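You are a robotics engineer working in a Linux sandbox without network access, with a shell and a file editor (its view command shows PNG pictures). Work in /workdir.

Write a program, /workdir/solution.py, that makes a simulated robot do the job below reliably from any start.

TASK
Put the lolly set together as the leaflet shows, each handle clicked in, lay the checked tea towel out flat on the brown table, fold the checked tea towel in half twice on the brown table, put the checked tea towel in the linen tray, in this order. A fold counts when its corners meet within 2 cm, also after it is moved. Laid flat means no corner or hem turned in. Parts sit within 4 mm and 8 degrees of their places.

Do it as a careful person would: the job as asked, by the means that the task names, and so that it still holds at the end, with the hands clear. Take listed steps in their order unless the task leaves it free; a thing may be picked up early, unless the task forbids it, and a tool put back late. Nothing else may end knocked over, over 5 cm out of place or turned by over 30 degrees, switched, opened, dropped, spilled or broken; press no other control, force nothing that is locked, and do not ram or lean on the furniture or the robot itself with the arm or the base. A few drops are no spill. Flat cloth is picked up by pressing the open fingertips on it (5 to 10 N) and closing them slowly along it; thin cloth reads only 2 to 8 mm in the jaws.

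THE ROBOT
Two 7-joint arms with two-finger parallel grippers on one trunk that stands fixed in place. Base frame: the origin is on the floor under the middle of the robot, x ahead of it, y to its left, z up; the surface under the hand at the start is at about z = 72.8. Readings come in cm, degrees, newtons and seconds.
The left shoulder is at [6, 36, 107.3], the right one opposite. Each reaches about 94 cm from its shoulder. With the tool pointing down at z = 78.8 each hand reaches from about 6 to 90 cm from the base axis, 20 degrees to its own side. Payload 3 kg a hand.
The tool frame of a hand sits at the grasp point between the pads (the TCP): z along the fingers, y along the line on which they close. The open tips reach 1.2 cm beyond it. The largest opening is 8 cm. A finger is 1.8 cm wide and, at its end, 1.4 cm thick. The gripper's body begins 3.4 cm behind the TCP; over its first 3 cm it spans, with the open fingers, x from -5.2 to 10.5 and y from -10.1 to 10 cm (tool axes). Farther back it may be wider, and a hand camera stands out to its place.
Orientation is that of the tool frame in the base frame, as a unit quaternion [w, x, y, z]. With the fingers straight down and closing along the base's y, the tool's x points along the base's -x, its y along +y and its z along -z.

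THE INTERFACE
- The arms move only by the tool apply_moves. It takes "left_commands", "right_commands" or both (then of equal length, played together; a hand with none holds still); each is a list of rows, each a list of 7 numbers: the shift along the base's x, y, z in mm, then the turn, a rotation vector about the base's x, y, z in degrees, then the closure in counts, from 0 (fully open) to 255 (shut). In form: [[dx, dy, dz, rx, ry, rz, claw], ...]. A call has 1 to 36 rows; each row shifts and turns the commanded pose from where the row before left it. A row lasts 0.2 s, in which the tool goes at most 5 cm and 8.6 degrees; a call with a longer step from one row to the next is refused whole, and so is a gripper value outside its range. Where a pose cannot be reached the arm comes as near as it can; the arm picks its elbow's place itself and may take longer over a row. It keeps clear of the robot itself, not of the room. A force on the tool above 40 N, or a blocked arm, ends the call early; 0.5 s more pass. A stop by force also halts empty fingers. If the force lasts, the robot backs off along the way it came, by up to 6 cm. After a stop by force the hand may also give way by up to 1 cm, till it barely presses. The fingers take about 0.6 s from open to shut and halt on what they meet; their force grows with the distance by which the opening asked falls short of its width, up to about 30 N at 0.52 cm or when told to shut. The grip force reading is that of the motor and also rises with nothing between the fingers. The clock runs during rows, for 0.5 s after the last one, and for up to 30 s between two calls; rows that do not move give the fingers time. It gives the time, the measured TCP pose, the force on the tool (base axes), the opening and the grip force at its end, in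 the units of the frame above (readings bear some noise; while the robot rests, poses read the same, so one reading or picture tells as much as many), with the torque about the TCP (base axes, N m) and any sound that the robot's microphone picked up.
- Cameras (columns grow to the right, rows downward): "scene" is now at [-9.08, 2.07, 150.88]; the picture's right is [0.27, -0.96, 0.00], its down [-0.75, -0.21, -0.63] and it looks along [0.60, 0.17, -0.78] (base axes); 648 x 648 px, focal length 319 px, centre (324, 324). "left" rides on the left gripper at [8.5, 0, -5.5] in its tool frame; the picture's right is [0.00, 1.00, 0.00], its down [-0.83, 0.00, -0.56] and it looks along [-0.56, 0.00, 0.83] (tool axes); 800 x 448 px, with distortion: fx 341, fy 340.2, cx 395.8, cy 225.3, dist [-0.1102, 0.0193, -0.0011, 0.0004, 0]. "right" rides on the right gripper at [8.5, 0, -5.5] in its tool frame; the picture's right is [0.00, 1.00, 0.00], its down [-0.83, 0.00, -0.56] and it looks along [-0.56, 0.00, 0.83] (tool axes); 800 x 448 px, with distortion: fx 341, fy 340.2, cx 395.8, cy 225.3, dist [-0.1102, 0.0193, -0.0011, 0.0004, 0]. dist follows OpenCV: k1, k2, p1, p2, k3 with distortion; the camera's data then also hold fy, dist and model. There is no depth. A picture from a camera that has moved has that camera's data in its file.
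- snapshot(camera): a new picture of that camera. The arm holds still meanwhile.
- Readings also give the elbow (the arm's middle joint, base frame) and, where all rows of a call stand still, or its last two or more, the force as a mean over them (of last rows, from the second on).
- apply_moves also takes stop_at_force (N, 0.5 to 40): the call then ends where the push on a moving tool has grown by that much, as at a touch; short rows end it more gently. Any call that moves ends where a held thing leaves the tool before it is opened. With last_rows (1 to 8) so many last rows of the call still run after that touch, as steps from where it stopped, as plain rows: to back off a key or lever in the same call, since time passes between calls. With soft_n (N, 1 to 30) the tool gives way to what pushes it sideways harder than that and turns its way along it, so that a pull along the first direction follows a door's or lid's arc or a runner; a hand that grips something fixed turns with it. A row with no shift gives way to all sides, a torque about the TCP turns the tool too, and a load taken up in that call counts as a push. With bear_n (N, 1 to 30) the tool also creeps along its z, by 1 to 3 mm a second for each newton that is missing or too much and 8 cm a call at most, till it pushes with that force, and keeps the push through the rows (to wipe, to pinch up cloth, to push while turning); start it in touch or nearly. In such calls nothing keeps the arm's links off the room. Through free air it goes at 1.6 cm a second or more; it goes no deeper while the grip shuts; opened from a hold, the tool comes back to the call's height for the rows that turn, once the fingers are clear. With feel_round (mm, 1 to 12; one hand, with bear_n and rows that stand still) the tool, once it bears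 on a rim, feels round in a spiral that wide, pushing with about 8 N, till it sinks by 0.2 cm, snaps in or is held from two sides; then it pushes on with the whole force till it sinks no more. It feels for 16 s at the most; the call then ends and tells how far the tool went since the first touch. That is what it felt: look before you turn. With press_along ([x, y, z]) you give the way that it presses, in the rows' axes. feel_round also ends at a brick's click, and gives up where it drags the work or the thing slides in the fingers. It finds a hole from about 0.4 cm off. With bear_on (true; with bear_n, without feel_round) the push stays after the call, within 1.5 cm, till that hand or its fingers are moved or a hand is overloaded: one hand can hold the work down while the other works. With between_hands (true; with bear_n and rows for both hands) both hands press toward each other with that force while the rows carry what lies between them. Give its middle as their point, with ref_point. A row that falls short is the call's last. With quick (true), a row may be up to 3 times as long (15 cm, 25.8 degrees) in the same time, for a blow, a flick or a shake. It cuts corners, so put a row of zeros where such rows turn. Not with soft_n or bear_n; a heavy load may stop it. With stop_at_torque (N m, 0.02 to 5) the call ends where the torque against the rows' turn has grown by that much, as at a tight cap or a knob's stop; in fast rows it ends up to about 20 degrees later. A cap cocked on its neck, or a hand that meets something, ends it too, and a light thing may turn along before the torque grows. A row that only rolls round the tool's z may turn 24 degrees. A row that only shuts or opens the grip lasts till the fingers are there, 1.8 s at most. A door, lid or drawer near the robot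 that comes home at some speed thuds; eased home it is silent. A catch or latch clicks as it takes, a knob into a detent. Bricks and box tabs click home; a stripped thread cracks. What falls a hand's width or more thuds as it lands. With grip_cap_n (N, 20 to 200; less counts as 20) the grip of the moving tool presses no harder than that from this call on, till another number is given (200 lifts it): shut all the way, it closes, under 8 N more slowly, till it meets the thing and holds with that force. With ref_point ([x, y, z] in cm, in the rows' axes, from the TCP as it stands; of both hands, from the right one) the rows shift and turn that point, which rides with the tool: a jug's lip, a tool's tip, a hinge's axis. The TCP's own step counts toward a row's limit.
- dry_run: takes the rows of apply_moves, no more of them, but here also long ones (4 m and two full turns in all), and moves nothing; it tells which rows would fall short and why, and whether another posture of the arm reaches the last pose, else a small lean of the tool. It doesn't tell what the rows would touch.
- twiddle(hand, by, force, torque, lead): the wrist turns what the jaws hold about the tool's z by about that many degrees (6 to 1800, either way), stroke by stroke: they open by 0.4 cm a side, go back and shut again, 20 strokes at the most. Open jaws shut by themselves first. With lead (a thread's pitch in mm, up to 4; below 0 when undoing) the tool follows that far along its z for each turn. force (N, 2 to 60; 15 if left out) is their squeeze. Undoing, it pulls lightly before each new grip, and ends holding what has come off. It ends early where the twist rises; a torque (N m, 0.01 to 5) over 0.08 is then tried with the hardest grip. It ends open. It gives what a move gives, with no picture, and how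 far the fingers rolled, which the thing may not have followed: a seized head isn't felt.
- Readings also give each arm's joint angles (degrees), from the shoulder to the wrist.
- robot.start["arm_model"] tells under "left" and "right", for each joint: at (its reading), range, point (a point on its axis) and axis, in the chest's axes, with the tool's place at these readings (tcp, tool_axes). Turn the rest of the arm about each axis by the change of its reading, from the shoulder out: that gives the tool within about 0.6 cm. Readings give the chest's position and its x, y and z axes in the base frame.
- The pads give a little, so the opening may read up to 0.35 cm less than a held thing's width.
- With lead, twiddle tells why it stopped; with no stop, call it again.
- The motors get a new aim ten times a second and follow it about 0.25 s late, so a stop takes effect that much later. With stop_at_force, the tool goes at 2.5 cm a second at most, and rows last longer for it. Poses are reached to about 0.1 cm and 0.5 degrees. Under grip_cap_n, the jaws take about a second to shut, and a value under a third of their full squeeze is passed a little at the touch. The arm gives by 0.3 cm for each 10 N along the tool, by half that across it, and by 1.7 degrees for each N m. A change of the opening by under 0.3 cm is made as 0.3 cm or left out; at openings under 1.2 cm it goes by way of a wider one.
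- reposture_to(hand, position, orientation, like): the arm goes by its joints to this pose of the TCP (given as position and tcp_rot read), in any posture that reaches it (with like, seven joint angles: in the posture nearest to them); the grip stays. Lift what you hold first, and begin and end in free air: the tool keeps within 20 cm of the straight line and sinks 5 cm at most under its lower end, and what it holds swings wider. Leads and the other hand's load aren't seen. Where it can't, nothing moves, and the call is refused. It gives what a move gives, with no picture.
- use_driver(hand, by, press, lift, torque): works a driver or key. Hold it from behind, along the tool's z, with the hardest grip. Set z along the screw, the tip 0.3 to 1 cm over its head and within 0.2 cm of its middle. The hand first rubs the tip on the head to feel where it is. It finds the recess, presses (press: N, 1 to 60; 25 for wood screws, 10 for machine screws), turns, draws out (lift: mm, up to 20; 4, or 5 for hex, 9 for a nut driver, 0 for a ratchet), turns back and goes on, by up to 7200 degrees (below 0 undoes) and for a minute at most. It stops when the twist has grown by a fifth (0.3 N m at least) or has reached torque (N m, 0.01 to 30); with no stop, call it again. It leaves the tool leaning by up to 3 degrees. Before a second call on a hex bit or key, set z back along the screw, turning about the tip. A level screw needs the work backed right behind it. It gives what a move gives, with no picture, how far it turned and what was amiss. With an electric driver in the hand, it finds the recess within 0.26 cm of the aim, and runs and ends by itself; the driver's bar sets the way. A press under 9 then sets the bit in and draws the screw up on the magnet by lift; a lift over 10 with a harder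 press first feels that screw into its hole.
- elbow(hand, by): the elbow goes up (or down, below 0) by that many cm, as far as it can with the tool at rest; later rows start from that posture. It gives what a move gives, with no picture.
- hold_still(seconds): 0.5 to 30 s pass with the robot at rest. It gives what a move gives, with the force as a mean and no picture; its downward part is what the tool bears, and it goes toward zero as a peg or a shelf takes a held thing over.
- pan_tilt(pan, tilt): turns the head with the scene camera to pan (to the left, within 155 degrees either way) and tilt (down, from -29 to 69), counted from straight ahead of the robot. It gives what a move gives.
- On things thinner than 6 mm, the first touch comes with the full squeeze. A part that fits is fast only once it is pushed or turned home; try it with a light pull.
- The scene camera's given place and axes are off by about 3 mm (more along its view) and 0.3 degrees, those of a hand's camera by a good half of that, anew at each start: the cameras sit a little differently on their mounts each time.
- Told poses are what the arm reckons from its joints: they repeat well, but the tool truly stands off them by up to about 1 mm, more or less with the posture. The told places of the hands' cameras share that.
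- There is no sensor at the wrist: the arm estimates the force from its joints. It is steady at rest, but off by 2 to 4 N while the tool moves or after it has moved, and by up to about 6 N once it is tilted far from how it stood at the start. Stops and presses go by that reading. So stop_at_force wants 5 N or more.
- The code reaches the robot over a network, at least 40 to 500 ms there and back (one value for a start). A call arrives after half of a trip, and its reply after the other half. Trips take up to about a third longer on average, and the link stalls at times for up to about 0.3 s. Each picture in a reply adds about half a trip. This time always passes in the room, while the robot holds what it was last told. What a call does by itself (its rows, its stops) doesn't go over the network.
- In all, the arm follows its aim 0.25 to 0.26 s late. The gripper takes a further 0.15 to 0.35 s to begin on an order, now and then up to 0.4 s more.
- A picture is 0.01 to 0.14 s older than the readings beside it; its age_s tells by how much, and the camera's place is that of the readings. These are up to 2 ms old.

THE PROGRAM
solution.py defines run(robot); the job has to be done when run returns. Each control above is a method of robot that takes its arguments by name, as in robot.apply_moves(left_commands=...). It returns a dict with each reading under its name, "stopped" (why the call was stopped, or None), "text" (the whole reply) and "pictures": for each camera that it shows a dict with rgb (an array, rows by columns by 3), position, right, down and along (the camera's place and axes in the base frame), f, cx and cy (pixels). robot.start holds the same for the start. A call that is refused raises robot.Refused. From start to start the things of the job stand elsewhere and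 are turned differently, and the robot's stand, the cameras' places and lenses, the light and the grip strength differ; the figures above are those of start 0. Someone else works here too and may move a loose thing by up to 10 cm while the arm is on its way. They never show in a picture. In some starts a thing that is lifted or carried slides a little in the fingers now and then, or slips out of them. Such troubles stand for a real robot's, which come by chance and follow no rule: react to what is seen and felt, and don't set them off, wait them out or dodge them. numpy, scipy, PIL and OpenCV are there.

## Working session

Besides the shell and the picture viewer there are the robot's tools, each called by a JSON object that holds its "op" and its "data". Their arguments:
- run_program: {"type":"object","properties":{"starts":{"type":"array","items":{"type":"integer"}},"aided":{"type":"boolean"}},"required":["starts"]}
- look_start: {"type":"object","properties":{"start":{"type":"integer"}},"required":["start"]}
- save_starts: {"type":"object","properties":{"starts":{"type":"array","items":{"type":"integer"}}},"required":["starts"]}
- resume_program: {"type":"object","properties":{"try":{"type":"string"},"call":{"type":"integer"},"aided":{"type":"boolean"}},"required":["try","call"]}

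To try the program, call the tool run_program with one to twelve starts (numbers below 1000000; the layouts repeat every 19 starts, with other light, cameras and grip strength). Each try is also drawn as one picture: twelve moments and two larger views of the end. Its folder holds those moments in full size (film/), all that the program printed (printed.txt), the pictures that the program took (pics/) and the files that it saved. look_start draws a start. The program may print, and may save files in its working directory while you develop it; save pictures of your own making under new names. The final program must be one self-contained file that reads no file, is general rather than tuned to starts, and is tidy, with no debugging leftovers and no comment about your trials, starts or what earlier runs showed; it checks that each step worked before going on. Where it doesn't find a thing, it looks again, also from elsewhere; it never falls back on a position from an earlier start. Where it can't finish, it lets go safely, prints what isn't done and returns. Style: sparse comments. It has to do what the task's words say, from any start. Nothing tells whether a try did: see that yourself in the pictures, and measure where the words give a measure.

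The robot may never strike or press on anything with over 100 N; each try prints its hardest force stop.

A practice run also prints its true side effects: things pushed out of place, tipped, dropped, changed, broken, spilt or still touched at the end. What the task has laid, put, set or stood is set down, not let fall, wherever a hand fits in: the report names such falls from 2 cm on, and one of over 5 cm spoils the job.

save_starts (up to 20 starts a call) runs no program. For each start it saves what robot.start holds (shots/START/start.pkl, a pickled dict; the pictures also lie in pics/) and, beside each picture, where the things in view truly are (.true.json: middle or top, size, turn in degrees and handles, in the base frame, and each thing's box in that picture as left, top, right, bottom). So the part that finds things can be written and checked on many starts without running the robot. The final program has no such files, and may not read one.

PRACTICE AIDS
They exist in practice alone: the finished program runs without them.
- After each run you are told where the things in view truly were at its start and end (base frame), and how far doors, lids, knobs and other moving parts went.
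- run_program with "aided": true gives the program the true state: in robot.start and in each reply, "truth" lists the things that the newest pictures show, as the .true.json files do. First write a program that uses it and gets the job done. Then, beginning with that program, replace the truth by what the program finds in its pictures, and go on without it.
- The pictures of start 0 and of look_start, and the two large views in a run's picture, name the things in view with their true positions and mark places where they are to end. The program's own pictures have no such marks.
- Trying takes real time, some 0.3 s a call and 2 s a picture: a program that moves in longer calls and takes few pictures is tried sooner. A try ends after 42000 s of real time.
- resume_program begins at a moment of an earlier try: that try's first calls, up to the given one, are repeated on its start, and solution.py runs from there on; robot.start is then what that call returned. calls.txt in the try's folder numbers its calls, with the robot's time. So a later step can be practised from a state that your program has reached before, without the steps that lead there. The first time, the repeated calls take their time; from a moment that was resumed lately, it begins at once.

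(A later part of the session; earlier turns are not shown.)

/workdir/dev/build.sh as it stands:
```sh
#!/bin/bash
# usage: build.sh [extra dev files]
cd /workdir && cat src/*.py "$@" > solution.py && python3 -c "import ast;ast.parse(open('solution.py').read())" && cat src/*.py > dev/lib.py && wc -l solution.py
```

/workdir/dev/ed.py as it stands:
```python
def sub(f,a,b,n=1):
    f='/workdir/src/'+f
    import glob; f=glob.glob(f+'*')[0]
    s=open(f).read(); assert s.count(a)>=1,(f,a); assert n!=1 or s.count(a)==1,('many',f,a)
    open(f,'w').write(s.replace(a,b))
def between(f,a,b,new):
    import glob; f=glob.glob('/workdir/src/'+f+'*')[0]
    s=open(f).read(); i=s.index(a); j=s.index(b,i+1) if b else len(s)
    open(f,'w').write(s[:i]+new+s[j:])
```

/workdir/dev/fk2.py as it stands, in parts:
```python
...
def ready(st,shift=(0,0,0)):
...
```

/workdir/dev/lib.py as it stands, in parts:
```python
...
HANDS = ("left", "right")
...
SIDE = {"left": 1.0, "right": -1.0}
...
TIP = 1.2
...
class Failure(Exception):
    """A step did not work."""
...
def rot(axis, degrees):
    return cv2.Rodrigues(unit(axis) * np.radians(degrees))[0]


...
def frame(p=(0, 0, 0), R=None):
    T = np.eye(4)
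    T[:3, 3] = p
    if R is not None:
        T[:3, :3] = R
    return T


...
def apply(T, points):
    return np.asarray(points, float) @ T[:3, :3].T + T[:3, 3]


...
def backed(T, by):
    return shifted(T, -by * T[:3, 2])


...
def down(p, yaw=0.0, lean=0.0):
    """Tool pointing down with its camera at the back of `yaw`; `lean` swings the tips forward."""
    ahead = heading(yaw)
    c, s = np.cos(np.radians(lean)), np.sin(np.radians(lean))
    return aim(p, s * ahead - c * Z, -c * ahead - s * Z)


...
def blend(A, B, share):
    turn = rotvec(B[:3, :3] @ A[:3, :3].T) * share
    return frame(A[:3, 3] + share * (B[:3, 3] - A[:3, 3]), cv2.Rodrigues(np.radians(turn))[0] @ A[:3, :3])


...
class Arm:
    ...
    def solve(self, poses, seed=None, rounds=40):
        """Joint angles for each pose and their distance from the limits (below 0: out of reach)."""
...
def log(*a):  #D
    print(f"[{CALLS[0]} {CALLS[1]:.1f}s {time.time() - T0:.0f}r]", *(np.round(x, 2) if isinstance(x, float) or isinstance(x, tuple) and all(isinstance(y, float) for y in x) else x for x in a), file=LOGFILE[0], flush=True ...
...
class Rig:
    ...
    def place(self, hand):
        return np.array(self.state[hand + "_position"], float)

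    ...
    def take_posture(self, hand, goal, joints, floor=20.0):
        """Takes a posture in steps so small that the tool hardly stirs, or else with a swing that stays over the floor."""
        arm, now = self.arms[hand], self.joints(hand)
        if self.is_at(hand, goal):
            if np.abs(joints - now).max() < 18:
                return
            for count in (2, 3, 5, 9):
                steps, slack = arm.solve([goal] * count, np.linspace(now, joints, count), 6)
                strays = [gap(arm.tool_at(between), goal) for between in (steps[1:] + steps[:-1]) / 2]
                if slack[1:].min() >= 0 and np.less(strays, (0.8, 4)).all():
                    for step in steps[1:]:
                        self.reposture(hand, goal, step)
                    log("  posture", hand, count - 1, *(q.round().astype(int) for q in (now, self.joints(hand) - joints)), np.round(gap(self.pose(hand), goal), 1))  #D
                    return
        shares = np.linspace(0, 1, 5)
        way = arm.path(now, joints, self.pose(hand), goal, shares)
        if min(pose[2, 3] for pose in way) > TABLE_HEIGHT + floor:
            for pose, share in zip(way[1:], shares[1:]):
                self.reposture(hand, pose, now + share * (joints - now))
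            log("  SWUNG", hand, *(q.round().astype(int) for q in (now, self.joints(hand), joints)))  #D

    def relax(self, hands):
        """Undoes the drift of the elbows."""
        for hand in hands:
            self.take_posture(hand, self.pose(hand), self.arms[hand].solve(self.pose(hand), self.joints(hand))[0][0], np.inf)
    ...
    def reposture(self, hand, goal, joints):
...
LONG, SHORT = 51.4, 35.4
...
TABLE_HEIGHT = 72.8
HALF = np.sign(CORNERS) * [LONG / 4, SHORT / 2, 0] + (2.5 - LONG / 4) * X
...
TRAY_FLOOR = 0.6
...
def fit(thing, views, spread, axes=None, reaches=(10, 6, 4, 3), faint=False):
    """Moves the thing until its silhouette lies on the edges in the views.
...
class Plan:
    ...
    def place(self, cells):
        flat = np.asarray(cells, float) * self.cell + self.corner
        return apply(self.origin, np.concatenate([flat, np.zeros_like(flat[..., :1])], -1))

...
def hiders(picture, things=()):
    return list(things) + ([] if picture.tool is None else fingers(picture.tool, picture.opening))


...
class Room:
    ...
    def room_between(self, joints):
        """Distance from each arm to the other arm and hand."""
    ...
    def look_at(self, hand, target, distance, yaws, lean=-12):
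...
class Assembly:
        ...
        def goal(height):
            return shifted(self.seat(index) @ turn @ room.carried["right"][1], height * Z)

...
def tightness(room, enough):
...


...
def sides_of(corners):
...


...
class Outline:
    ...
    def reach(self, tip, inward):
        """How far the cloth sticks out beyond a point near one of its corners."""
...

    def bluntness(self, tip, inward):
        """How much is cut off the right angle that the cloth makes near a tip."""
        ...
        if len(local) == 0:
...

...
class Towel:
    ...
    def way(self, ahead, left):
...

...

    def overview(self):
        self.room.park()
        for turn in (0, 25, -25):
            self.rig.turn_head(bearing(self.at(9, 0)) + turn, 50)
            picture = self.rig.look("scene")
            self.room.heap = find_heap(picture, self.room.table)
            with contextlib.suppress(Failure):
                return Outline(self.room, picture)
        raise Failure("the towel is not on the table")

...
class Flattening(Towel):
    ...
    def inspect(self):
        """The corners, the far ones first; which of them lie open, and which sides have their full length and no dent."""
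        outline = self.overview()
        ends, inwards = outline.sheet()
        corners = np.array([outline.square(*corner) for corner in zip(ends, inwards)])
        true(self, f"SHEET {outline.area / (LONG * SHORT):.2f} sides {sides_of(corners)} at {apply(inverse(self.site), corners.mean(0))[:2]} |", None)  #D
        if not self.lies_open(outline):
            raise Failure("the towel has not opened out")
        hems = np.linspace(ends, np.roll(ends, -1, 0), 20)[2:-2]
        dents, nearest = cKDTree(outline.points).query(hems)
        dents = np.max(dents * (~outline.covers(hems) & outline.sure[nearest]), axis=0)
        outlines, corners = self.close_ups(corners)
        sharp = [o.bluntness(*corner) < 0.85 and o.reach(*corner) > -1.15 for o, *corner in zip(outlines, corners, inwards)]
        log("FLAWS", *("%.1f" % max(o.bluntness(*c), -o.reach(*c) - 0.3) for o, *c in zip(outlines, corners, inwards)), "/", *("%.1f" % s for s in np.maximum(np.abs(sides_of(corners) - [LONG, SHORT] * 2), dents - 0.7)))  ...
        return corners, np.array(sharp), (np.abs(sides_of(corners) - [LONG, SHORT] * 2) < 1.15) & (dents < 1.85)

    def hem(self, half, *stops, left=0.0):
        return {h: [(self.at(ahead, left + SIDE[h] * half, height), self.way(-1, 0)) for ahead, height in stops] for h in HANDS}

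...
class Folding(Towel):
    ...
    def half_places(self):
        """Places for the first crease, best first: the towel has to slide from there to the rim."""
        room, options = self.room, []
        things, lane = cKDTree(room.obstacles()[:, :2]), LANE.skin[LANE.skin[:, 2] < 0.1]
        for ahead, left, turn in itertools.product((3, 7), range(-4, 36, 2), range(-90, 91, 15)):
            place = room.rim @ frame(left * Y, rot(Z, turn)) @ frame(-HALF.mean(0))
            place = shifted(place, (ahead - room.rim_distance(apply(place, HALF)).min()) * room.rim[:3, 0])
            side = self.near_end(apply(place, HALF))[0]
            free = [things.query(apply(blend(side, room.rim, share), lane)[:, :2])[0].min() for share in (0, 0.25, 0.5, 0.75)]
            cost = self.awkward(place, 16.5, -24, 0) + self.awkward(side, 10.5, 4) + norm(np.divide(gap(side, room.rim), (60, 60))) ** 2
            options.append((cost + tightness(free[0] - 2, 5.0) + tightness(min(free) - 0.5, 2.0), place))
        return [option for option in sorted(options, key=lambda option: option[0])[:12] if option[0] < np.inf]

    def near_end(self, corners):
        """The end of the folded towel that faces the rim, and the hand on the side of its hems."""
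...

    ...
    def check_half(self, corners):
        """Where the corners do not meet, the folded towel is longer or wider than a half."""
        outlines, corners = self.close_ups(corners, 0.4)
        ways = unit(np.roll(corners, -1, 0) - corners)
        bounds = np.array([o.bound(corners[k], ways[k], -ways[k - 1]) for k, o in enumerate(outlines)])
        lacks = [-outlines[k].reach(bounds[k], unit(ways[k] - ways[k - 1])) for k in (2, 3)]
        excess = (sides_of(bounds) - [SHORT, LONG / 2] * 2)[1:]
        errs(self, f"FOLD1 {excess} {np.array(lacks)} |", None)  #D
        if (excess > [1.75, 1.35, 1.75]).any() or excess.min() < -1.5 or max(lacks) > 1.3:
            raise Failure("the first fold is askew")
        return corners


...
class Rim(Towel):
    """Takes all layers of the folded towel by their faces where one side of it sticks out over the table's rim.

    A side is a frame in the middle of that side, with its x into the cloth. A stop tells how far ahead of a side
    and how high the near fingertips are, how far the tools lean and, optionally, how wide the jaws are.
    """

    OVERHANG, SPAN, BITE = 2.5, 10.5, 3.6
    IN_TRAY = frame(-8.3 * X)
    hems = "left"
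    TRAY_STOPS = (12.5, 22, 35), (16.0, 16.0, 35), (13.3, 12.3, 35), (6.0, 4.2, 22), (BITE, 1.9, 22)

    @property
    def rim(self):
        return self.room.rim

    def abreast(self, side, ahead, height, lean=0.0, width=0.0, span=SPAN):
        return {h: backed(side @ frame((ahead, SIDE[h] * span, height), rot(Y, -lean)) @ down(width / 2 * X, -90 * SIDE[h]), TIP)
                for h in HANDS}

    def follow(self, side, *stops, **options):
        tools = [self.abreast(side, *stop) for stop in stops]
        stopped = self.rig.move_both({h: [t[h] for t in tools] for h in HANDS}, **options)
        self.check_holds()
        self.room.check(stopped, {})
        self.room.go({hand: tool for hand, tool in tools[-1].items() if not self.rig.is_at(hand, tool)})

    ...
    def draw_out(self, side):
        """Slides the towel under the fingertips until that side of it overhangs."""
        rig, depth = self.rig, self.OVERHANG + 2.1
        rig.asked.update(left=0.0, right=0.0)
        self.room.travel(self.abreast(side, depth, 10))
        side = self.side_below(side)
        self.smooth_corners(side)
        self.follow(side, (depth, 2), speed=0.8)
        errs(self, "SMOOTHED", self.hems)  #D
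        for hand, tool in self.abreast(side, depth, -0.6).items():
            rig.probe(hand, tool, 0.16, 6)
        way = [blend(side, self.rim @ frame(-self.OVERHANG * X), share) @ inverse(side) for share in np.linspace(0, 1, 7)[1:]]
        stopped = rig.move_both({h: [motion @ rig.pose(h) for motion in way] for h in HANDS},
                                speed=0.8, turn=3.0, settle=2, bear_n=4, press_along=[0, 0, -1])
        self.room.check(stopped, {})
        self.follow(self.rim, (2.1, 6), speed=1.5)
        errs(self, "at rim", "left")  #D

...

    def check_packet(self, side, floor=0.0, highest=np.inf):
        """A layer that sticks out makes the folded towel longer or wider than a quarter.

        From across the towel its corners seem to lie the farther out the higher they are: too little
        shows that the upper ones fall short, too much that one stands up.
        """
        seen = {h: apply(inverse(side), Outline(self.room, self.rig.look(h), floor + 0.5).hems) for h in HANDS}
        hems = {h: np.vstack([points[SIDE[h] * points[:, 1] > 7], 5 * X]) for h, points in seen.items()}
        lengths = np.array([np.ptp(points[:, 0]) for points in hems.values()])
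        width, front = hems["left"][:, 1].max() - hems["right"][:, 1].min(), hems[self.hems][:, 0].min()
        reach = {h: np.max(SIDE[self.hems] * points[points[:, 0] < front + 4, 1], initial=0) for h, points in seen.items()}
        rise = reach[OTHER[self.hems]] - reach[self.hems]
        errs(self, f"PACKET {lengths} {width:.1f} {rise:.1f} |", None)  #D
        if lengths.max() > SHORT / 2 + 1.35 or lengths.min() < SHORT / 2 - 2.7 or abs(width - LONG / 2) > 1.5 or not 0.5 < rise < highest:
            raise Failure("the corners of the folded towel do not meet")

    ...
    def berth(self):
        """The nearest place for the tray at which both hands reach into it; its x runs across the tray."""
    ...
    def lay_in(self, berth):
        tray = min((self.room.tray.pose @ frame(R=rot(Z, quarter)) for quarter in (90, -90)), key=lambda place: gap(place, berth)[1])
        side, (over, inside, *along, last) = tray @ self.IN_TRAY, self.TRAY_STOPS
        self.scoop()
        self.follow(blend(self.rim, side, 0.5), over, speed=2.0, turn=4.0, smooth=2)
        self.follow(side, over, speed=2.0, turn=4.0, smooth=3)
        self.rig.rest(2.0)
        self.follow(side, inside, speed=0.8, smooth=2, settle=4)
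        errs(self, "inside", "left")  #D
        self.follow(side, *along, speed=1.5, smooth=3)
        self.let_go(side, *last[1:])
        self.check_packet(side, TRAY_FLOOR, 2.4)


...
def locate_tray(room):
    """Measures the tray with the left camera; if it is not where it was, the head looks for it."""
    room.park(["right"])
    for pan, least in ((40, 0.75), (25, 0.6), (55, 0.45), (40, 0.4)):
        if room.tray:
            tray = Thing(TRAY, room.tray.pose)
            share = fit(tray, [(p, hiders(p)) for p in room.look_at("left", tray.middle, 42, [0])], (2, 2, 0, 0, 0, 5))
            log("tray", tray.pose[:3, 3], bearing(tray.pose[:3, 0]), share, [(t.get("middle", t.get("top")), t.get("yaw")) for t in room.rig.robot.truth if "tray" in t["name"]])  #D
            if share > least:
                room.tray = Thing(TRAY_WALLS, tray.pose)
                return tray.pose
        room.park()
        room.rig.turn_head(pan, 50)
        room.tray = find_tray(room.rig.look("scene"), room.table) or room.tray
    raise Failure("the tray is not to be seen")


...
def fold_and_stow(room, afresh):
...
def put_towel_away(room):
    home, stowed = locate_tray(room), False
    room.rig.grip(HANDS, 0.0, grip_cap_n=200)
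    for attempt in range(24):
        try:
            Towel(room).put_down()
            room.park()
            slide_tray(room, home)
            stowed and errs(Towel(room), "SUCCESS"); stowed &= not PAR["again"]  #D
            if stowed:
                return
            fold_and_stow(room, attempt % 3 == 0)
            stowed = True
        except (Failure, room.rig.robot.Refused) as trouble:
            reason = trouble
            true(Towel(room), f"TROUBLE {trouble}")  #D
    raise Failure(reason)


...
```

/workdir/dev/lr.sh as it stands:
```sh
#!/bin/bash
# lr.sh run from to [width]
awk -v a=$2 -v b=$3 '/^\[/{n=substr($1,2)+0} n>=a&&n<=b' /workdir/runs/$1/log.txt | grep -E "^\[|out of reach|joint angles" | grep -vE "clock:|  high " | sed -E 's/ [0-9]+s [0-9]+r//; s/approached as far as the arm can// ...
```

```bash
cd /workdir && cat src/18_room.py
```

```text
class Room:
    """What stands where, and moves of the arms that keep clear of it."""

    def __init__(self, rig):
        self.rig = rig
        self.table = self.rim = self.tray = self.leaflet = self.stand = self.block = None
        self.loose, self.seated, self.carried, self.pinched = [], {}, {}, {}
        self.heap, self.felt = np.zeros((0, 3)), False

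    @property
    def z(self):
        return TABLE_HEIGHT if self.table is None else self.table.pose[2, 3]

    def things(self, but=None):
        fixed = [self.tray, self.leaflet, self.stand, self.block]
        return [t for t in fixed + self.loose + list(self.seated.values()) if t is not None and t is not but]

    def obstacles(self, but=None):
        return np.vstack([np.zeros((1, 3))] + [t.skin for t in self.things(but)])

    def hand_room(self, parts, points):
        return min(clearance(parts, points), *(p.lowest - self.z for p in parts))

    def arm_room(self, hand, joints, points):
        balls = self.rig.arms[hand].balls(joints)[0]
        high = points[points[:, 2] > balls[:, 2].min() - ARM_RADIUS - 4]
        return norm(balls[:, None] - high).min(initial=balls[:, 2].min() - self.z) - ARM_RADIUS

    def room_between(self, joints):
        """Distance from each arm to the other arm and hand."""
        balls = {h: self.rig.arms[h].balls(joints[h])[0] for h in HANDS}
        room = norm(balls["left"][:, None] - balls["right"]).min() - 2 * ARM_RADIUS
        for hand in HANDS:
            body = Thing(GRIPPER, self.rig.arms[hand].tool_at(joints[hand]))
            room = min(room, body.distance(balls[OTHER[hand]]).min() - ARM_RADIUS)
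        return room

    def solids(self, hand, tool):
        parts = hand_parts(tool, self.rig.asked[hand])
        if hand in self.carried:
            shape, hold = self.carried[hand]
            parts.append(Thing(shape, tool @ inverse(hold)))
        return parts

    def raised(self, pose, level):
        return shifted(pose, max(0.0, self.z + level - pose[2, 3]) * Z)

    def ways(self, hand, start, goal):
        """Ways from one pose with its joints to another, which rise over what stands between.

        The tool turns as evenly turning joints would turn it. With a part in the hand, the ways that
        keep it low and far from the table's rim come first.
        """
        arm, relief, shares = self.rig.arms[hand], self.relief(), np.linspace(0, 1, 41)
        poses = np.array(arm.path(start[1], goal[1], start[0], goal[0], shares))
        solids = self.solids(hand, np.eye(4))
        cloud = np.unique(skin_of(solids).round(), axis=0) @ poses[:, :3, :3].transpose(0, 2, 1)
        tracks, (a, b), found = [poses[:, :3, 3]], poses[[0, -1], :3, 3], []
        if hand in self.carried:
            for bulge, (early, late) in itertools.product((0, 7, -7, 14, -14, 21, -21), ((0, 1), (0, 0.5), (0.5, 1))):
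                s = ramp(shares, early, late)[:, None]
                tracks.append(a + s * (b - a) + bulge * np.sin(np.pi * s) * unit(np.cross(b - a, Z)))
        for track, spare in itertools.product(tracks, (0, 8, 18)):
            points = track[:, None] + cloud
            lift = (self.z + relief(points) - points[..., 2]).max(1) + spare + 1.5 * (hand not in self.carried) * np.sin(np.pi * shares)
            lift = ndimage.maximum_filter1d(np.maximum(lift, 0), 3)
            track = track + (lift - 50 * np.abs(shares[:, None] - shares)).max(1, keepdims=True) * Z
            load = track + poses[:, :3, :3] @ solids[-1].middle
            risk = load[:, 2] + (0.7 * np.maximum(18 - self.run_off(load), 0) if hand in self.carried else 0)
            found.append((risk.max() + risk.mean() + 0.04 * norm(np.diff(load, axis=0)).sum() + 0.1 * spare, track))
        steps = np.clip(np.arange(-4, len(shares) + 4), 0, len(shares) - 1)
        for _, track in sorted(found, key=lambda way: way[0]):
            way = poses[steps]
            way[:, :3, 3] = np.vstack([np.linspace(a, track[0], 5)[:-1], track, np.linspace(track[-1], b, 5)[1:]])
            joints, slack = arm.solve(way, start[1] + shares[steps, None] * (goal[1] - start[1]), 12)
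            if slack.min() >= 0:
                yield way, joints

    def mutual_room(self, now, ways):
        room = 3.0
        for k in range(1, len(next(iter(ways.values()))[0]), 2):
            tools, joints = ({h: ways[h][part][k] if h in ways else now[h][part] for h in HANDS} for part in (0, 1))
            room = min(room, self.room_between(joints))
            if gap(*tools.values())[0] < 40:
                room = clearance(self.solids("left", tools["left"]), skin_of(self.solids("right", tools["right"])), room)
        return room

    def route(self, now, goals):
        """The first ways to the goals on which the arms have room, and that room."""
        points, chosen, least = self.obstacles(), {}, np.inf
        for hand in sorted(goals, key=lambda h: h not in self.carried):
            best = -np.inf, None
            for way in itertools.islice(self.ways(hand, now[hand], goals[hand]), 30):
                rooms = np.array([self.arm_room(hand, joints, points) for joints in way[1]])
                room = min(rooms[:7].min() + max(1.0, 1.5 - rooms[0]), rooms[7:-6].min(), rooms[-6:].min() + 1.0)
                if room > best[0] and len(chosen) + 1 == len(goals):
                    room = min(room, self.mutual_room(now, {**chosen, hand: way}))
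                if room > best[0] + 0.2:
                    best = room, way
                if room > 1.2:
                    break
            if best[1] is None:
                return best
            least, chosen[hand] = min(least, best[0]), best[1]
        return least, chosen

    def travel(self, goals, seeds=None):
        """Takes the hands to their goals, one after the other if need be."""
        rig, best, stops = self.rig, (-np.inf, []), {}
        for hand, goal in goals.items():
            (joints,), (slack,) = rig.arms[hand].solve(goal, (seeds or {}).get(hand))
            if slack < 0:
                raise Failure(f"a goal is out of the {hand} arm's reach")
            if not rig.is_at(hand, goal, 0.2):
                stops[hand] = goal, joints
        homes = {h: (self.home(h), rig.arms[h].solve(self.home(h))[0][0]) for h in stops if h not in self.carried}
        orders = [[stops] if stops else []]
        if len(stops) == 2:
            orders += [[{a: stops[a]}, {b: stops[b]}] for a, b in OTHER.items()]
            orders += [[{b: homes[b]}, {a: stops[a]}, {b: stops[b]}] for a, b in OTHER.items() if b in homes]
        elif homes:
            orders.append([homes, stops])
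        for posture, order in itertools.product((rig.joints, lambda h: rig.arms[h].solve(rig.pose(h))[0][0]), orders):
            now, legs, room = {h: (rig.pose(h), posture(h)) for h in HANDS}, [], np.inf
            for leg in order:
                free, ways = self.route(now, leg)
                now, legs, room = {**now, **leg}, legs + [ways], min(room, free)
            if room > best[0] + 0.3:
                best = room, legs
            if room > 1.0:
                break
        log("travel", list(goals), round(best[0], 1), [list(w) for w in best[1]]) if best[0] < 1.2 or len(best[1]) > 1 else 0  #D
        if best[0] < 0.3:
            raise Failure("there is no clear way for the arms")
        for ways in best[1]:
            [log("    high", h, *(round(f([self.solids(h, t)[-1].middle[2] - self.z for t in ways[h][0]]), 1) for f in (np.mean, np.max))) for h in ways if h in self.carried]  #D
            self.check(rig.swing(ways, 2.5 if set(ways) & set(self.carried) else 4.6), {h: way[0][-1] for h, way in ways.items()})

    def go(self, goals, **options):
        if not all(self.rig.is_at(h, goal, 0.05) for h, goal in goals.items()):
            stopped = self.rig.move_both(goals, **options)
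            if not stopped and not all(self.rig.is_at(h, goal, 0.3) for h, goal in goals.items()):
                stopped = self.rig.move_both(goals)
            for hand, goal in goals.items():
                if not stopped and not self.rig.is_at(hand, goal):
                    self.rig.break_out(hand, goal, 22.0)
            self.check(stopped, goals)

    def check(self, stopped, goals):
        if stopped:
            raise Failure(f"a move was stopped: {stopped}")
        if not all(self.rig.is_at(h, goal, 0.6) for h, goal in goals.items()):
            log(self.rig.state["text"])  #D
            raise Failure("a hand did not get to its goal")

    def home(self, hand):
        return down([42, 50 * SIDE[hand], self.z + 48], 0, 20)

    def park(self, hands=HANDS):
        rig = self.rig
        for _ in range(4):
            with contextlib.suppress(Failure):
                return self.travel({h: self.home(h) for h in hands})
            log("PARK escape")  #D
            for hand in hands:
                way = [shifted(rig.pose(hand), 4 * Z + out * unit(self.home(hand)[:3, 3] - rig.place(hand))) for out in (0, 7)]
                if not rig.move(hand, way, speed=1.5) and not rig.is_at(hand, way[-1], 3.0):
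                    with contextlib.suppress(Failure):
                        rig.break_out(hand, self.raised(way[-1], 35), 3.0)
        raise Failure("the arms do not get clear")

    def vantage(self, hand, target, distance, yaw, lean=-12):
        """The reachable pose nearest to the wished one from which a hand's camera looks at the target."""
        poses, costs = [], []
        for turn, tilt, scale in itertools.product((0, 20, -20, 45, -45), (0, 12, -12, 24, -24, 40), (1, 0.8, 1.2)):
            tool = down((0, 0, 0), yaw + turn, lean + tilt)
            camera = tool @ self.rig.mounts[hand]
            poses.append(shifted(tool, target - scale * distance * camera[:3, 2] - camera[:3, 3]))
            costs.append(abs(turn) + abs(tilt) + 60 * abs(scale - 1))
        joints, slack = self.rig.arms[hand].solve(poses)
        points = self.obstacles()
        for k in np.argsort(costs + 2 * np.maximum(22 - slack, 0)):
            if slack[k] > 3 and min(self.hand_room(hand_parts(poses[k], OPEN), points),
                                    self.arm_room(hand, joints[k], points),
                                    self.room_between({hand: joints[k], OTHER[hand]: self.rig.joints(OTHER[hand])})) > 2.5:
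                return poses[k]
        return None

    def look_at(self, hand, target, distance, yaws, lean=-12):
        pictures = []
        for yaw in yaws:
            pose = self.vantage(hand, target, distance, yaw, lean)
            if pose is not None:
                self.travel({hand: pose})
                pictures.append(self.rig.look(hand))
        return pictures

    def hidden(self, picture):
        """Pixels in which the robot hides the table."""
        rig, things = self.rig, hiders(picture)
        arms = np.zeros((picture.height, picture.width), np.uint8)
        for hand in set(HANDS) - {picture.camera}:
            things += hand_parts(rig.pose(hand), rig.opening(hand))
            for ball in [*rig.arms[hand].balls(rig.joints(hand))[0], *rig.arms[hand].housings(rig.joints(hand))]:
                Thing(BALL, frame(ball)).draw(picture, arms)
        return shadow(picture, things, 3) | (arms > 0)

    def towel_site(self, but=()):
        """The best place for the open towel, its long side across."""
        sites = np.array([frame((x, y, 0), rot(Z, turn)) for turn, x, y in
                          itertools.product(range(-9, 10, 3), np.arange(19, 27, 0.5), range(-8, 22))])
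        corners = np.array([apply(site, CORNERS) for site in sites])
        points = apply(inverse(self.table.pose), np.vstack([t.skin for t in self.things() if t not in but]))
        points = points[points[:, 2] < 2]
        free = np.array([(np.abs(apply(inverse(site), points)) - CORNERS[0])[:, :2].max(1).min() for site in sites])
        reach = np.max([self.rig.arms[h].span(apply(self.table.pose, corners[:, k])) for k, h in enumerate(HANDS)], 0)
        lacks = np.maximum([5 - free, 4.5 - corners[..., 0].min(1), (reach - 82) / 2], 0)
        k = np.argmin((lacks ** 2).sum(0) + 0.1 * reach)
        return self.table.pose @ sites[k]

    def rim_site(self, but=()):
        """The place on the table's rim, in front of the robot, behind which there is room for the towel folded once."""
        front = apply(inverse(self.table.pose), 15 * X)[1]
        sites = [self.table.pose @ frame((-1.2, front + left, 0)) for left in range(16)]
        points = skin_of(t for t in self.things() if t not in but)
        lacks = [max(4.5 - Thing(LANE, site).distance(points).min(), 0) for site in sites]
        cramps = [max(29 - self.elbow_room(site), 0) for site in sites]
        return sites[np.argmin(np.square(lacks) + np.square(cramps) + np.arange(16))]

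    def elbow_room(self, site):
        return min(self.rig.arms[h].span(apply(site, [-3, 10.5 * SIDE[h], 0])) for h in HANDS)

    def calibrate_cameras(self):
        pictures = {h: [] for h in HANDS}
        for width in (5.0, 1.5):
            self.rig.grip(HANDS, width)
            for hand in HANDS:
                pictures[hand].append(self.rig.look(hand))
        for hand in HANDS:
            error, share = calibrate_mount(pictures[hand])
            log("mount", error[:3, 3], share)  #D
            if share > 0.4:
                self.rig.mount_errors[hand] = error

    def find_furniture(self):
        for pan, tilt in ((0, 45), (15, 40), (-15, 50)):
            self.rig.turn_head(pan, tilt)
            picture = self.rig.look("scene")
            self.table = self.rig.table = self.table or find_table(picture, self.z)
            if self.table:
                self.tray = self.tray or find_tray(picture, self.table)
                self.leaflet = self.leaflet or find_leaflet(picture, self.table)
                self.heap = find_heap(picture, self.table)
            if self.tray and self.leaflet:
                return
        if self.table is None:
            raise Failure("the table was not found")

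    def feel_table(self, pictures):
        """Finds the table's height by a touch where the pictures show it bare."""
        plan, rig = Plan(self.table.pose, (0, 48), (-63, 10), 0.5), self.rig
        bare = np.max([plan.lay(p, colour_map(p, "brown")) for p in pictures], 0) > 0.5
        bare &= np.max([plan.lay(p, colour_map(p, c)) for p in pictures for c in ("orange", "green", "blue")], 0) < 0.5
        taken = plan.points[morph(~bare, cv2.MORPH_OPEN, 1)]
        spots, rim, free = self.free_spots((40, 68), (-60, 10))
        free = np.min([free, cKDTree(taken).query(spots)[0], 2 * rim], 0)
        tools = [down(spots[k] + TIP * Z, yaw) for k in np.argsort(-free)[:12] for yaw in (0, 30, -30, 60, -60, 90)]
        points, rig.asked["right"] = np.vstack([self.obstacles(), taken + 6 * Z]), 1.5
        touch = max((tool for tool, slack in zip(tools, rig.arms["right"].solve([shifted(t, 16 * Z) for t in tools])[1])
                     if slack > 8), key=lambda tool: clearance(hand_parts(tool, 1.5), points), default=tools[0])
        self.travel({"right": shifted(touch, 16 * Z)})
        rig.move("right", shifted(touch, 2.5 * Z), speed=0.5, stop_at_force=8)
        if not rig.probe("right", shifted(touch, -2.5 * Z), 0.2, 6) or not rig.is_at("right", touch, 2.4):
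            raise Failure("the table is not where it was seen")
        rise, self.felt = (rig.place("right")[2] - touch[2, 3]) * Z, True
        for thing in [self.table] + self.things():
            thing.pose = shifted(thing.pose, rise)
        self.go({"right": shifted(touch, 16 * Z)})

    def rim_distance(self, points):
        local = apply(inverse(self.table.pose), points)
        return np.min([local[:, 0], 70 - local[:, 0], 64 - np.abs(local[:, 1])], 0)

    def run_off(self, points):
        """How far a part that falls there may skid and still lie on the table within reach."""
        return np.minimum(self.rim_distance(points), 92 - np.min([arm.span(points) for arm in self.rig.arms.values()], 0))

    def free_spots(self, xs, ys):
        """Places on the table and the distance of each from its rim and from the nearest thing."""
        spots = Plan(frame(self.z * Z), xs, ys, 2.0).points.reshape(-1, 3)
        taken = cKDTree(np.vstack([self.obstacles(), self.heap])[:, :2])
        return spots, self.rim_distance(spots), taken.query(spots[:, :2])[0]

    def relief(self):
        """A function that tells how high over the table a hand has to keep at given points."""
        plan = Plan(frame(), (0, 140), (-130, 130), 1.0)
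        heights = np.full(plan.points.shape[:2], 2.0, np.float32)
        points = np.vstack([self.obstacles() + 2 * Z, self.heap + 1.5 * Z])
        columns, rows = np.clip(plan.cells(points).round().astype(int), 0, (139, 259)).T
        np.maximum.at(heights, (rows, columns), points[:, 2] - self.z)
        heights = cv2.dilate(heights, disc(2))
        return lambda places: sample(heights, plan.cells(places), cv2.INTER_NEAREST)
```

```bash
cd /workdir && cat dev/x_tray.py; cat dev/m28.py; cat dev/par.sh; cat dev/sm.py
```

```text
def restore(robot, path):
    d = pickle.load(open(path, 'rb'))
    robot.start = {**d['start'], **robot.start}; robot.start['arm_model'] = d['start']['arm_model']
    rig = Rig(robot); rig.mounts, rig.mount_errors = d['mounts'], d['errors']
    SH = {s.name: s for s in globals().values() if isinstance(s, Shape)}
    room = Room(rig); t = lambda x: None if x is None else Thing(SH[x[0]], x[1])
    for k in ("table", "tray", "leaflet", "stand", "block"): setattr(room, k, t(d[k]))
    room.seated = {k: t(x) for k, x in d['seated'].items()}; rig.table = room.table
    room.rim = room.rim_site()
    return room

def run(robot):
    robot = Spy(robot)
    room = restore(robot, '/workdir/runs/119_start96/room393.pkl'); rig = room.rig
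    rig.asked.update(left=0.0, right=0.0); room.pinched.update(left=0, right=0)
    R = Rim(room); side = frame((74.28, 19.75, 73.54), rot(Z, 81.41 - 90)) @ R.IN_TRAY; R.site = side
    for stops, opt in VARIANT:
        R.follow(side, *stops, **opt); errs(R, f"at {stops[-1]}", "left")
    R.let_go(side, *LAST)
    with contextlib.suppress(Failure): R.check_packet(side, TRAY_FLOOR)
    print(open("log.txt").read())
from m27 import *
import m27
Rim.check_packet=lambda *a:None
def lg2(*a):
    if a[0]=='  round': out.append('r'+' '.join('%d,%d'%tuple(q[1:]) for q in a[1:]))
    elif a[0]=='place': out.append('p%d'%a[-1])
    else: lg(*a)
lib.log=lg2
for st in map(int,sys.argv[1:]):
    room=ready(st,eval(os.environ.get('SH','(0,0,0)'))); S=Folding(room); R=Rim(room); out.clear(); t0=time.time(); rig=room.rig; r0=rig.robot.rep; home=room.tray.pose
    try:
        _,c=Flattening(room).close_ups(apply(S.site,CORNERS+(S.near+SHORT/2)*X))
        side,hm=S.near_end(S.check_half(S.fold_once(c))); side=R.fold_again(side,hm); R.draw_out(side); b=R.berth(); room.park(); slide_tray(room,b@frame(R=rot(Z,90)))
        R.lay_in(b); room.park(); slide_tray(room,home)
    except Failure as e: out.append(str(e)+str([f.name+str(f.lineno) for f in traceback.extract_tb(e.__traceback__)][1:]))
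    print(st,*out,'rep',rig.robot.rep-r0,round(time.time()-t0),flush=True)
#!/bin/bash
export OMP_NUM_THREADS=1; cd /workdir/dev
timeout 550 python3 $1 0 1 2 3 4 5 6 7 8 9 > /tmp/o1 2>&1 &
timeout 550 python3 $1 10 11 12 13 14 15 16 17 18 > /tmp/o2 2>&1; wait; cat /tmp/o1 /tmp/o2 | cut -c1-260
# sm.py run-prefix [starts]: one compact line per cycle
import sys,re,glob
for d in sorted(glob.glob(f'/workdir/runs/{sys.argv[1]}_start*')):
    if sys.argv[2:] and d.split('start')[1] not in sys.argv[2:]: continue
    out=[]; on=False
    for l in open(d+'/log.txt'):
        m=re.match(r'\[(\d+) \S+ (\d+)r\]\s+(.*)',l)
        if not m: continue
        n,t,s=m.groups(); w=s.split()
        r1=lambda x:' '.join(('%.1f'%float(v)).replace('0.','.',abs(float(v))<.95) for v in re.findall(r'-?\d+\.?\d*|inf',x))
        if w[0]=='ASSEMBLED' or w[0]=='felt': on or out.append(f'{t}r'); on=True
        if not on: continue
        if w[0]=='hang': out.append('h%.0f'%float(w[1]))
        elif w[0]=='stretch': out.append('s%.0f'%float(w[2]))
        elif w[0]=='taut': out.append('t%.0f'%float(w[1]))
        elif w[0]=='SHEET': out.append(f'c{n}')
        elif w[0]=='FLAWS': out.append('['+r1(s)+']')
        elif w[0]=='IRON': out.append('I')
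        elif w[0] in('MISSED','NO','SHORT','SWUNG','REFUSED'): out.append(w[0])
        elif w[0]=='TROUBLE': out.append(f'c{n} !'+re.split(r' -?\d',s[8:])[0].replace('the towel','T')[:36]+f' {t}r\n   ')
        elif w[0] in('FOLD1','FOLD2','PACKET','SUCCESS'): out.append(f'c{n} '+w[0]+('['+r1(s[6:].split('|')[0])+']' if '|' in s else '')+' '+' '.join(re.findall(r'(?<=\d\d:)[\d.]+|(?<=max )[\d.]+',s))+(f' {t}r\n   ' if w[0]=='SUCCESS' else ''))
    print(d.split('_')[-1],*out)
```

```bash
cd /workdir && grep -n -A4 "^def tightness" src/*.py; grep -n -B1 -A32 "def solve" src/00_core.py; cat dev/t39.py
```

```text
src/22_lolly.py:452:def tightness(room, enough):
src/22_lolly.py-453-    return np.inf if room < 0.12 else 2 * max(1 - room / enough, 0) ** 2
src/22_lolly.py-454-
src/22_lolly.py-455-
239-
240:    def solve(self, poses, seed=None, rounds=40):
241-        """Joint angles for each pose and their distance from the limits (below 0: out of reach)."""
242-        poses = np.asarray(poses).reshape(-1, 4, 4)
243-        if seed is None:
244-            q = np.tile(self.rest, (len(poses), 1))
245-            out = poses[:, :3, 3] - self.shoulder
246-            q[:, 0] = np.degrees(np.arctan2(out[:, 1], out[:, 0])) * np.sign(self.axes[0, 2])
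247-            _, R, _, axes = self.forward(q)
248-            quat = Rotation.from_matrix(poses[:, :3, :3] @ R.transpose(0, 2, 1)).as_quat()
249-            roll = 2 * np.degrees(np.arctan2((quat[:, :3] * axes[:, 6]).sum(1), quat[:, 3]))
250-            middle = (self.low[6] + self.high[6]) / 2
251-            q[:, 6] = middle + wrap(roll - middle)
252-        else:
253-            q = np.broadcast_to(seed, (len(poses), 7)).astype(float)
254-        for k in range(rounds + 1):
255-            p, R, points, axes = self.forward(q)
256-            turn = Rotation.from_matrix(poses[:, :3, :3] @ R.transpose(0, 2, 1)).as_rotvec()
257-            error = np.hstack([(poses[:, :3, 3] - p) / 40, turn])
258-            if k == rounds:
259-                break
260-            J = np.concatenate([np.cross(axes, p[:, None] - points) / 40, axes], 2).transpose(0, 2, 1)
261-            ease = (self.rest - q) * [0, 0, 0.3, 0, 0.03, 0, 0]
262-            ease += 0.5 * (np.maximum(self.low + 25 - q, 0) - np.maximum(q - self.high + 25, 0))
263-            ease = np.radians(ease)[..., None] * (k < rounds - 6)
264-            step = ease + J.transpose(0, 2, 1) @ np.linalg.solve(
265-                J @ J.transpose(0, 2, 1) + 0.002 * np.eye(6), error[..., None] - J @ ease)
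266-            step = np.degrees(step[..., 0])
267-            q = np.clip(q + step / np.maximum(np.abs(step).max(1, keepdims=True) / 20, 1), self.low, self.high)
268-        slack = np.minimum(q - self.low, self.high - q)
269-        slack[:, 3] = np.minimum(slack[:, 3], q[:, 3] - 30)
270-        return q, np.where(norm(error) < 0.004, slack.min(1), -1.0 - 100 * norm(error))
271-
272-
from m27 import *
import re
for a in sys.argv[1:]:
    run,call=a.split(':'); room=real(run); F=Folding(room); out.clear()
    L=open(f'/workdir/runs/{run}/log.txt').read().split('\n')
    m=[l for l in L if '] measured' in l and int(l.split()[0][1:])<=int(call)][-1]
    c=apply(F.site,np.array([list(map(float,p.split(',')))+[.2] for p in m.split('measured')[1].split()[:4]]))
    for g in F.middle_grips(c,RIDGE,NIP):
        cost,p,_=F.middle_plan(g); print(run,round(cost,1),p and [(round(angle_between(s.tool[:3,2],-Z)),s.turn) for s in p.values()],p and room.room_between({h:s.joints for h,s in p.items()}))
    try: F.fold_once(c)
    except Failure as e: out.append(str(e)+str([f.name+str(f.lineno) for f in traceback.extract_tb(e.__traceback__)][1:]))
    print(*out)
```

```bash
cd /workdir/dev && cat > e.py <<'EOF'
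from ed import *
# 1 tray laying
sub('35','''    TRAY_STOPS = (12.5, 22, 35), (16.0, 16.0, 35), (13.3, 12.3, 35), (6.0, 4.2, 22), (BITE, 1.9, 22)
''','''    TRAY_STOPS = (19.5, 21, 48), (19.5, 15.5, 48), (14, 12.5, 38), (9.5, 9, 30), (6, 4.2, 22), (BITE, 1.9, 22)
    hems = "left"
''')
sub('35','''    IN_TRAY = frame(-8.3 * X)
    hems = "left"
''','''    IN_TRAY = frame(-8.3 * X)
''')
sub('35','self.follow(blend(self.rim, side, 0.5), over, speed','self.follow(blend(self.rim, side, 0.5), (15, 22, 38), speed')
sub('35','self.follow(side, *along, speed=1.5, smooth=3)','self.follow(side, *along, speed=1.2, smooth=3)')
sub('35','self.check_packet(side, TRAY_FLOOR, 2.4)','self.check_packet(side, TRAY_FLOOR, 1.65, 2.9)')
# 2 packet check
between('35','    def check_packet(','        seen = {h','''    def check_packet(self, side, floor=0.0, excess=1.35, highest=np.inf):
        """A layer that sticks out makes the folded towel longer or wider than a quarter.

        A corner that stands up seems to lie farther out from across the towel than from its own side.
        """
''')
between('35','        if lengths.max() > SHORT','            raise Failure("the corners of the folded','''        flaws = lengths.max() - SHORT / 2 - excess, SHORT / 2 - 2.7 - lengths.min(), abs(width - LONG / 2) - 1.5, rise - highest
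        if max(flaws) > self.room.leeway:
''')
# 3 abreast -> Towel
between('35','    def abreast(','    def follow(','')
sub('35','    OVERHANG, SPAN, BITE = 2.5, 10.5, 3.6','    OVERHANG, BITE = 2.5, 3.6')
sub('32','''    def overview(self):
''','''    def abreast(self, side, ahead, height, lean=0.0, width=0.0, span=10.5):
        return {h: backed(side @ frame((ahead, SIDE[h] * span, height), rot(Y, -lean)) @ down(width / 2 * X, -90 * SIDE[h]), TIP)
                for h in HANDS}

    def overview(self):
''')
sub('34','''        return [option for option in sorted(options, key=lambda option: option[0])[:12] if option[0] < np.inf]
''','''        options = [(cost + self.cramp(place), place) for cost, place in sorted(options, key=lambda option: option[0])[:40]]
        return [option for option in sorted(options, key=lambda option: option[0])[:12] if option[0] < np.inf]

    def cramp(self, place):
        """The cost of setting both hands on the near end of the towel folded at a place."""
        side, joints = self.near_end(apply(place, HALF))[0], {}
        for hand, arm in self.rig.arms.items():
            (joints[hand], _), slack = arm.solve([self.abreast(side, 4.6, height)[hand] for height in (0, 10)])
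            if slack.min() < 3:
                return np.inf
        return tightness(self.room.room_between(joints) - 1, 3.0)
''')
# 4 leeway
sub('18','        self.heap, self.felt = np.zeros((0, 3)), False','        self.heap, self.felt, self.leeway = np.zeros((0, 3)), False, 0.0')
sub('34','        if (excess > [1.75, 1.35, 1.75]).any() or excess.min() < -1.5 or max(lacks) > 1.3:','        if max(*(excess - [1.75, 1.35, 1.75]), -1.5 - excess.min(), max(lacks) - 1.3) > self.room.leeway:')
between('33','        sharp = [o.bluntness','    def hem(','''        blunt = np.array([max(o.bluntness(*corner), -o.reach(*corner) - 0.3) for o, *corner in zip(outlines, corners, inwards)])
        crooked = np.maximum(np.abs(sides_of(corners) - [LONG, SHORT] * 2), dents - 0.7)
        log("FLAWS", *("%.1f" % b for b in blunt), "/", *("%.1f" % s for s in crooked))  #D
        return corners, blunt < 0.85 + self.room.leeway, crooked < 1.15 + self.room.leeway

''')
sub('36','''            fold_and_stow(room, attempt % 3 == 0)
            stowed = True
''','''            room.leeway = 0.1 * max(attempt - 5, 0)
            fold_and_stow(room, attempt % 3 == 0)
            stowed = True
            if room.leeway:
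                print(f"The towel passed its checks only with {room.leeway:.1f} cm of leeway.")
''') if False else None
# 6
sub('35','settle=2, bear_n=4,','settle=2, bear_n=5,')
EOF
python3 e.py; grep -n "fold_and_stow" ../src/*.py; grep -n -A22 "^def fit" ../src/14_fit.py
```

```text
../src/90_run.py:3:def fold_and_stow(room, afresh):
../src/90_run.py:27:            fold_and_stow(room, attempt % 3 == 0)
36:def fit(thing, views, spread, axes=None, reaches=(10, 6, 4, 3), faint=False):
37-    """Moves the thing until its silhouette lies on the edges in the views.
38-
39-    A view is a picture with the things that may hide this one. `spread` is the expected error of
40-    the pose, as shifts and turns in the frame `axes`; a zero holds that freedom fixed. Returns the
41-    share of the silhouette that lies on an edge.
42-    """
43-    axes = frame(thing.middle) if axes is None else axes
44-    first = inverse(axes) @ thing.pose
45-    basis = np.diag(np.asarray(spread, float))[np.nonzero(spread)]
46-    state, errors, total = np.zeros(len(basis)), np.zeros(0), 0
47-
48-    def residuals(v, matches):
49-        pose = axes @ twist(v @ basis) @ first
50-        return np.concatenate([((picture.project(apply(pose, local)) - pixels) * normals).sum(1)
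51-                               for (picture, _), (local, pixels, normals, _) in zip(views, matches)])
52-
53-    for reach in reaches:
54-        matches = [match_outline(thing, picture, reach, others, faint) for picture, others in views]
55-        total = sum(m[3] for m in matches)
56-        if sum(len(m[0]) for m in matches) < 8:
57-            return 0.0
58-        state, errors = robust_solve(lambda v: residuals(v, matches), state, reach / 4, 60)
```

```bash
cd /workdir && dev/lr.sh 119_start93 505 525 200
```

```text
[507 1106.5s 1662r]    taut 48.93 [0.8 0.8 1.  0.6 0.2 0.9 1.3 0.5 0.8]
[510 1111.9s 1677r] EDGE 21.8,24.8,35.4 24.4,22.8,3.0 22.2,-28.5,7.0 21.8,-24.6,36.6 0.18 tcp [22.1 24.5 35.4] [ 21.9 -24.5  36.6]
[515 1130.5s 1717r]   posture right 1 [ -2 -45 -17 141  -7  64 -14] [0 0 0 0 0 0 0] [0.1 0.2]
[517 1131.7s 1719r] SHEET 0.29 sides [28.37 22.28 28.56 22.1 ] at [ -8.1  -15.28] | -20.6,25.1,0.1 7.4,24.8,0.1 6.6,-26.7,0.1 -20.8,-25.4,0.1 0.79 tcp
[518 1131.7s 1720r] TROUBLE the towel has not opened out -20.6,25.1,0.1 7.4,24.8,0.1 6.6,-26.7,0.1 -20.8,-25.4,0.1 0.79 tcp
[522 1143.0s 1730r] corner left [  6.46 -26.45] 145 angle 93 off 0.8 | -20.6,25.1,0.1 7.4,24.8,0.1 6.6,-26.7,0.1 -20.8,-25.4,0.1 0.79 tcp
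```

```bash
cd /workdir/dev && cat > e.py <<'EOF'
from ed import *
sub('90','''            fold_and_stow(room, attempt % 3 == 0)
            stowed = True
''','''            room.leeway = 0.1 * max(attempt - 5, 0)
            fold_and_stow(room, attempt % 3 == 0)
            stowed = True
            if room.leeway:
                print(f"The towel passed its checks only with {room.leeway:.1f} cm of leeway.")
''')
sub('05','''            log("  SWUNG", hand, *(q.round().astype(int) for q in (now, self.joints(hand), joints)))  #D
''','''            log("  SWUNG", hand, *(q.round().astype(int) for q in (now, self.joints(hand), joints)))  #D
        elif min(way[0][2, 3], goal[2, 3]) > TABLE_HEIGHT + floor + 25:
            self.reposture(hand, goal, joints)
            log("  DIRECT", hand, *(q.round().astype(int) for q in (now, self.joints(hand), joints)))  #D
''')
sub('36','''            share = fit(tray, [(p, hiders(p)) for p in room.look_at("left", tray.middle, 42, [0])], (2, 2, 0, 0, 0, 5))
''','''            views = [(picture, hiders(picture)) for picture in room.look_at("left", tray.middle, 42, [0])]
            share = fit(tray, views, (2, 2, 0, 0, 0, 5), reaches=(16, 10, 6, 4, 3))
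''')
sub('35','front + 4, 1]','front + 2.5, 1]')
EOF
python3 e.py; ./build.sh; python3 t39.py 119_start92:1100 2>&1 | tail -3; ./par.sh m28.py
```

```text
3024 solution.py
119_start92 3.2 [(25, 0), (17, 0)] 2.58018551226829
119_start92 inf None None
the arms cannot fold the towel where it lies['fold_once2667']
0 p-45 . r-123,36 -140,27 r-123,36 -140,27 a hand did not get to its goal['lay_in2898', 'let_go2805', 'follow2721', 'go1203', 'check1210'] rep 16 32
1 p72 (6,0)(12,0) r-140,24 -129,32 r-140,24 -129,31 rep 10 36
2 p-75 (6,0) r-130,32 -132,31 r-130,32 -132,31 rep 21 35
3 p-57 (6,0) r-125,36 -140,28 r-125,36 -140,28 rep 15 34
4 p69 . r-141,28 -120,38 r-140,30 -120,38 rep 20 34
5 p78 . r-131,13 -117,22 r-129,16 -117,22 rep 19 38
6 p-63 . r-120,36 -137,28 r-120,36 -137,29 rep 16 23
7 p72 (6,0) r-140,23 -129,32 r-140,23 -129,31 rep 16 37
8 p-75 . SHORT['fold_once'] r-131,33 -130,34 r-131,33 -130,34 SWUNG['park'] SWUNG['park'] rep 29 35
9 p-75 . r-123,16 -121,19 r-123,17 -122,17 rep 23 36
10 p-60 (6,0) r-141,35 -127,22 r-141,35 -127,22 a hand did not get to its goal['lay_in2898', 'let_go2805', 'follow2721', 'go1203', 'check1210'] rep 14 21
11 p-60 . r-116,36 -140,27 r-116,36 -139,27 rep 16 34
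12 p72 (6,0) r-142,19 -129,31 r-139,22 -129,33 rep 14 25
13 p-60 (6,0) r-130,31 -137,26 r-130,33 -137,26 rep 10 34
14 p75 (6,0) r-140,24 -128,33 r-141,22 -128,33 rep 19 23
15 p69 (6,0) r-142,22 -127,34 r-142,22 -127,33 rep 13 35
16 p84 (6,0)(12,0) r-152,25 -117,36 r-151,25 -117,36 rep 18 35
17 p-60 (6,0)(6,0) r-127,34 -139,26 r-128,33 -138,27 rep 15 23
18 p72 (12,0)(6,0) r-140,24 -127,33 r-140,24 -127,33 rep 14 26
```

```bash
cd /workdir/dev && cat > t44.py <<'EOF'
from m27 import *
Rim.check_packet=lambda *a:None
lib.log=lambda *a: print(*a) if a[0]=='berth' or 'SWUNG' in a[0] or 'posture' in a[0] else 0
fo=Rim.follow
on=[0]
def follow(self,side,*stops,**k):
    try: fo(self,side,*stops,**k)
    finally:
        if on[0]: print(stops[-1],*(self.rig.joints(h).round().astype(int) for h in HANDS))
Rim.follow=follow
for st in map(int,sys.argv[1:]):
    room=ready(st,(0,0,0)); R=Rim(room); rig=room.rig
    try:
        b=R.berth(); room.tray.pose=b@frame(R=rot(Z,90)); on[0]=1
        R.lay_in(b)
    except Failure as e: print(e)
print(rig.arms['left'].low,rig.arms['left'].high)
EOF
python3 t44.py 0 2>&1 | cut -c1-150
```

```text
berth 1.6965069149310996 [34. 20.] 20
(10, 24, 40, 8.0) [ -9 -24  36 160 -51  13  -3] [ 22  -2  10 140 -74  14   0]
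  posture left 1 [ -9 -24  36 160 -51  13  -3] [0 0 0 0 0 0 0] [0. 0.]
(7, 15, 40, 8.0) [ 22  -7   7 157 -95  24  39] [  23    7   11  140 -105   16   33]
(4, 8, 40, 8.0) [  25    4    9  156 -110   30   60] [  24   15   14  140 -122   23   52]
(-0.45, 3, 40, 8.0, 15.5) [  25    9   10  163 -123   36   78] [  21   18   15  148 -139   29   69]
(-0.45, -3.0, 40, 8.0, 15.5) [  26   24   11  157 -130   44   86] [  22   29   15  144 -144   36   74]
(-0.45, -3.0, 40, 8.0) [  29   26   13  152 -122   43   81] [  26   31   17  140 -136   37   69]
(-0.3, 0.4, 40, 8.0) [  28   18   13  155 -118   39   77] [  25   25   17  142 -132   33   66]
(14, 21, 40) [ 20  -9   5 154 -88  21  27] [ 22   7  10 136 -93  14  19]
(15, 22, 38) [  7   7  -9 135 -96  -1   6] [ 26  27  15 107 -66  31   0]
(19.5, 21, 48) [ -25   38   17   91 -137  -11   26] [ 38  62  12  52 -64  50  -4]
(19.5, 15.5, 48) [ -33   45   27   91 -142   -4   24] [ 39  67  10  50 -66  48  -1]
(6, 4.2, 22) [  -5   44   -9   99 -139  -21   34] [ 34  65  22  66 -53  48  -4]
(3.6, 1.9, 22) [ -13   43   -2  105 -139  -15   29] [ 35  65  21  69 -54  46   0]
(1, 11.9, 10, 4) [  -1   36  -10   99 -164  -33   61] [ 29  57  31  69 -41  58 -13]
a hand did not get to its goal
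[-164.  -99. -164.    6. -164.  -33. -209.] [164.  99. 164. 174. 164. 179. 119.]
```

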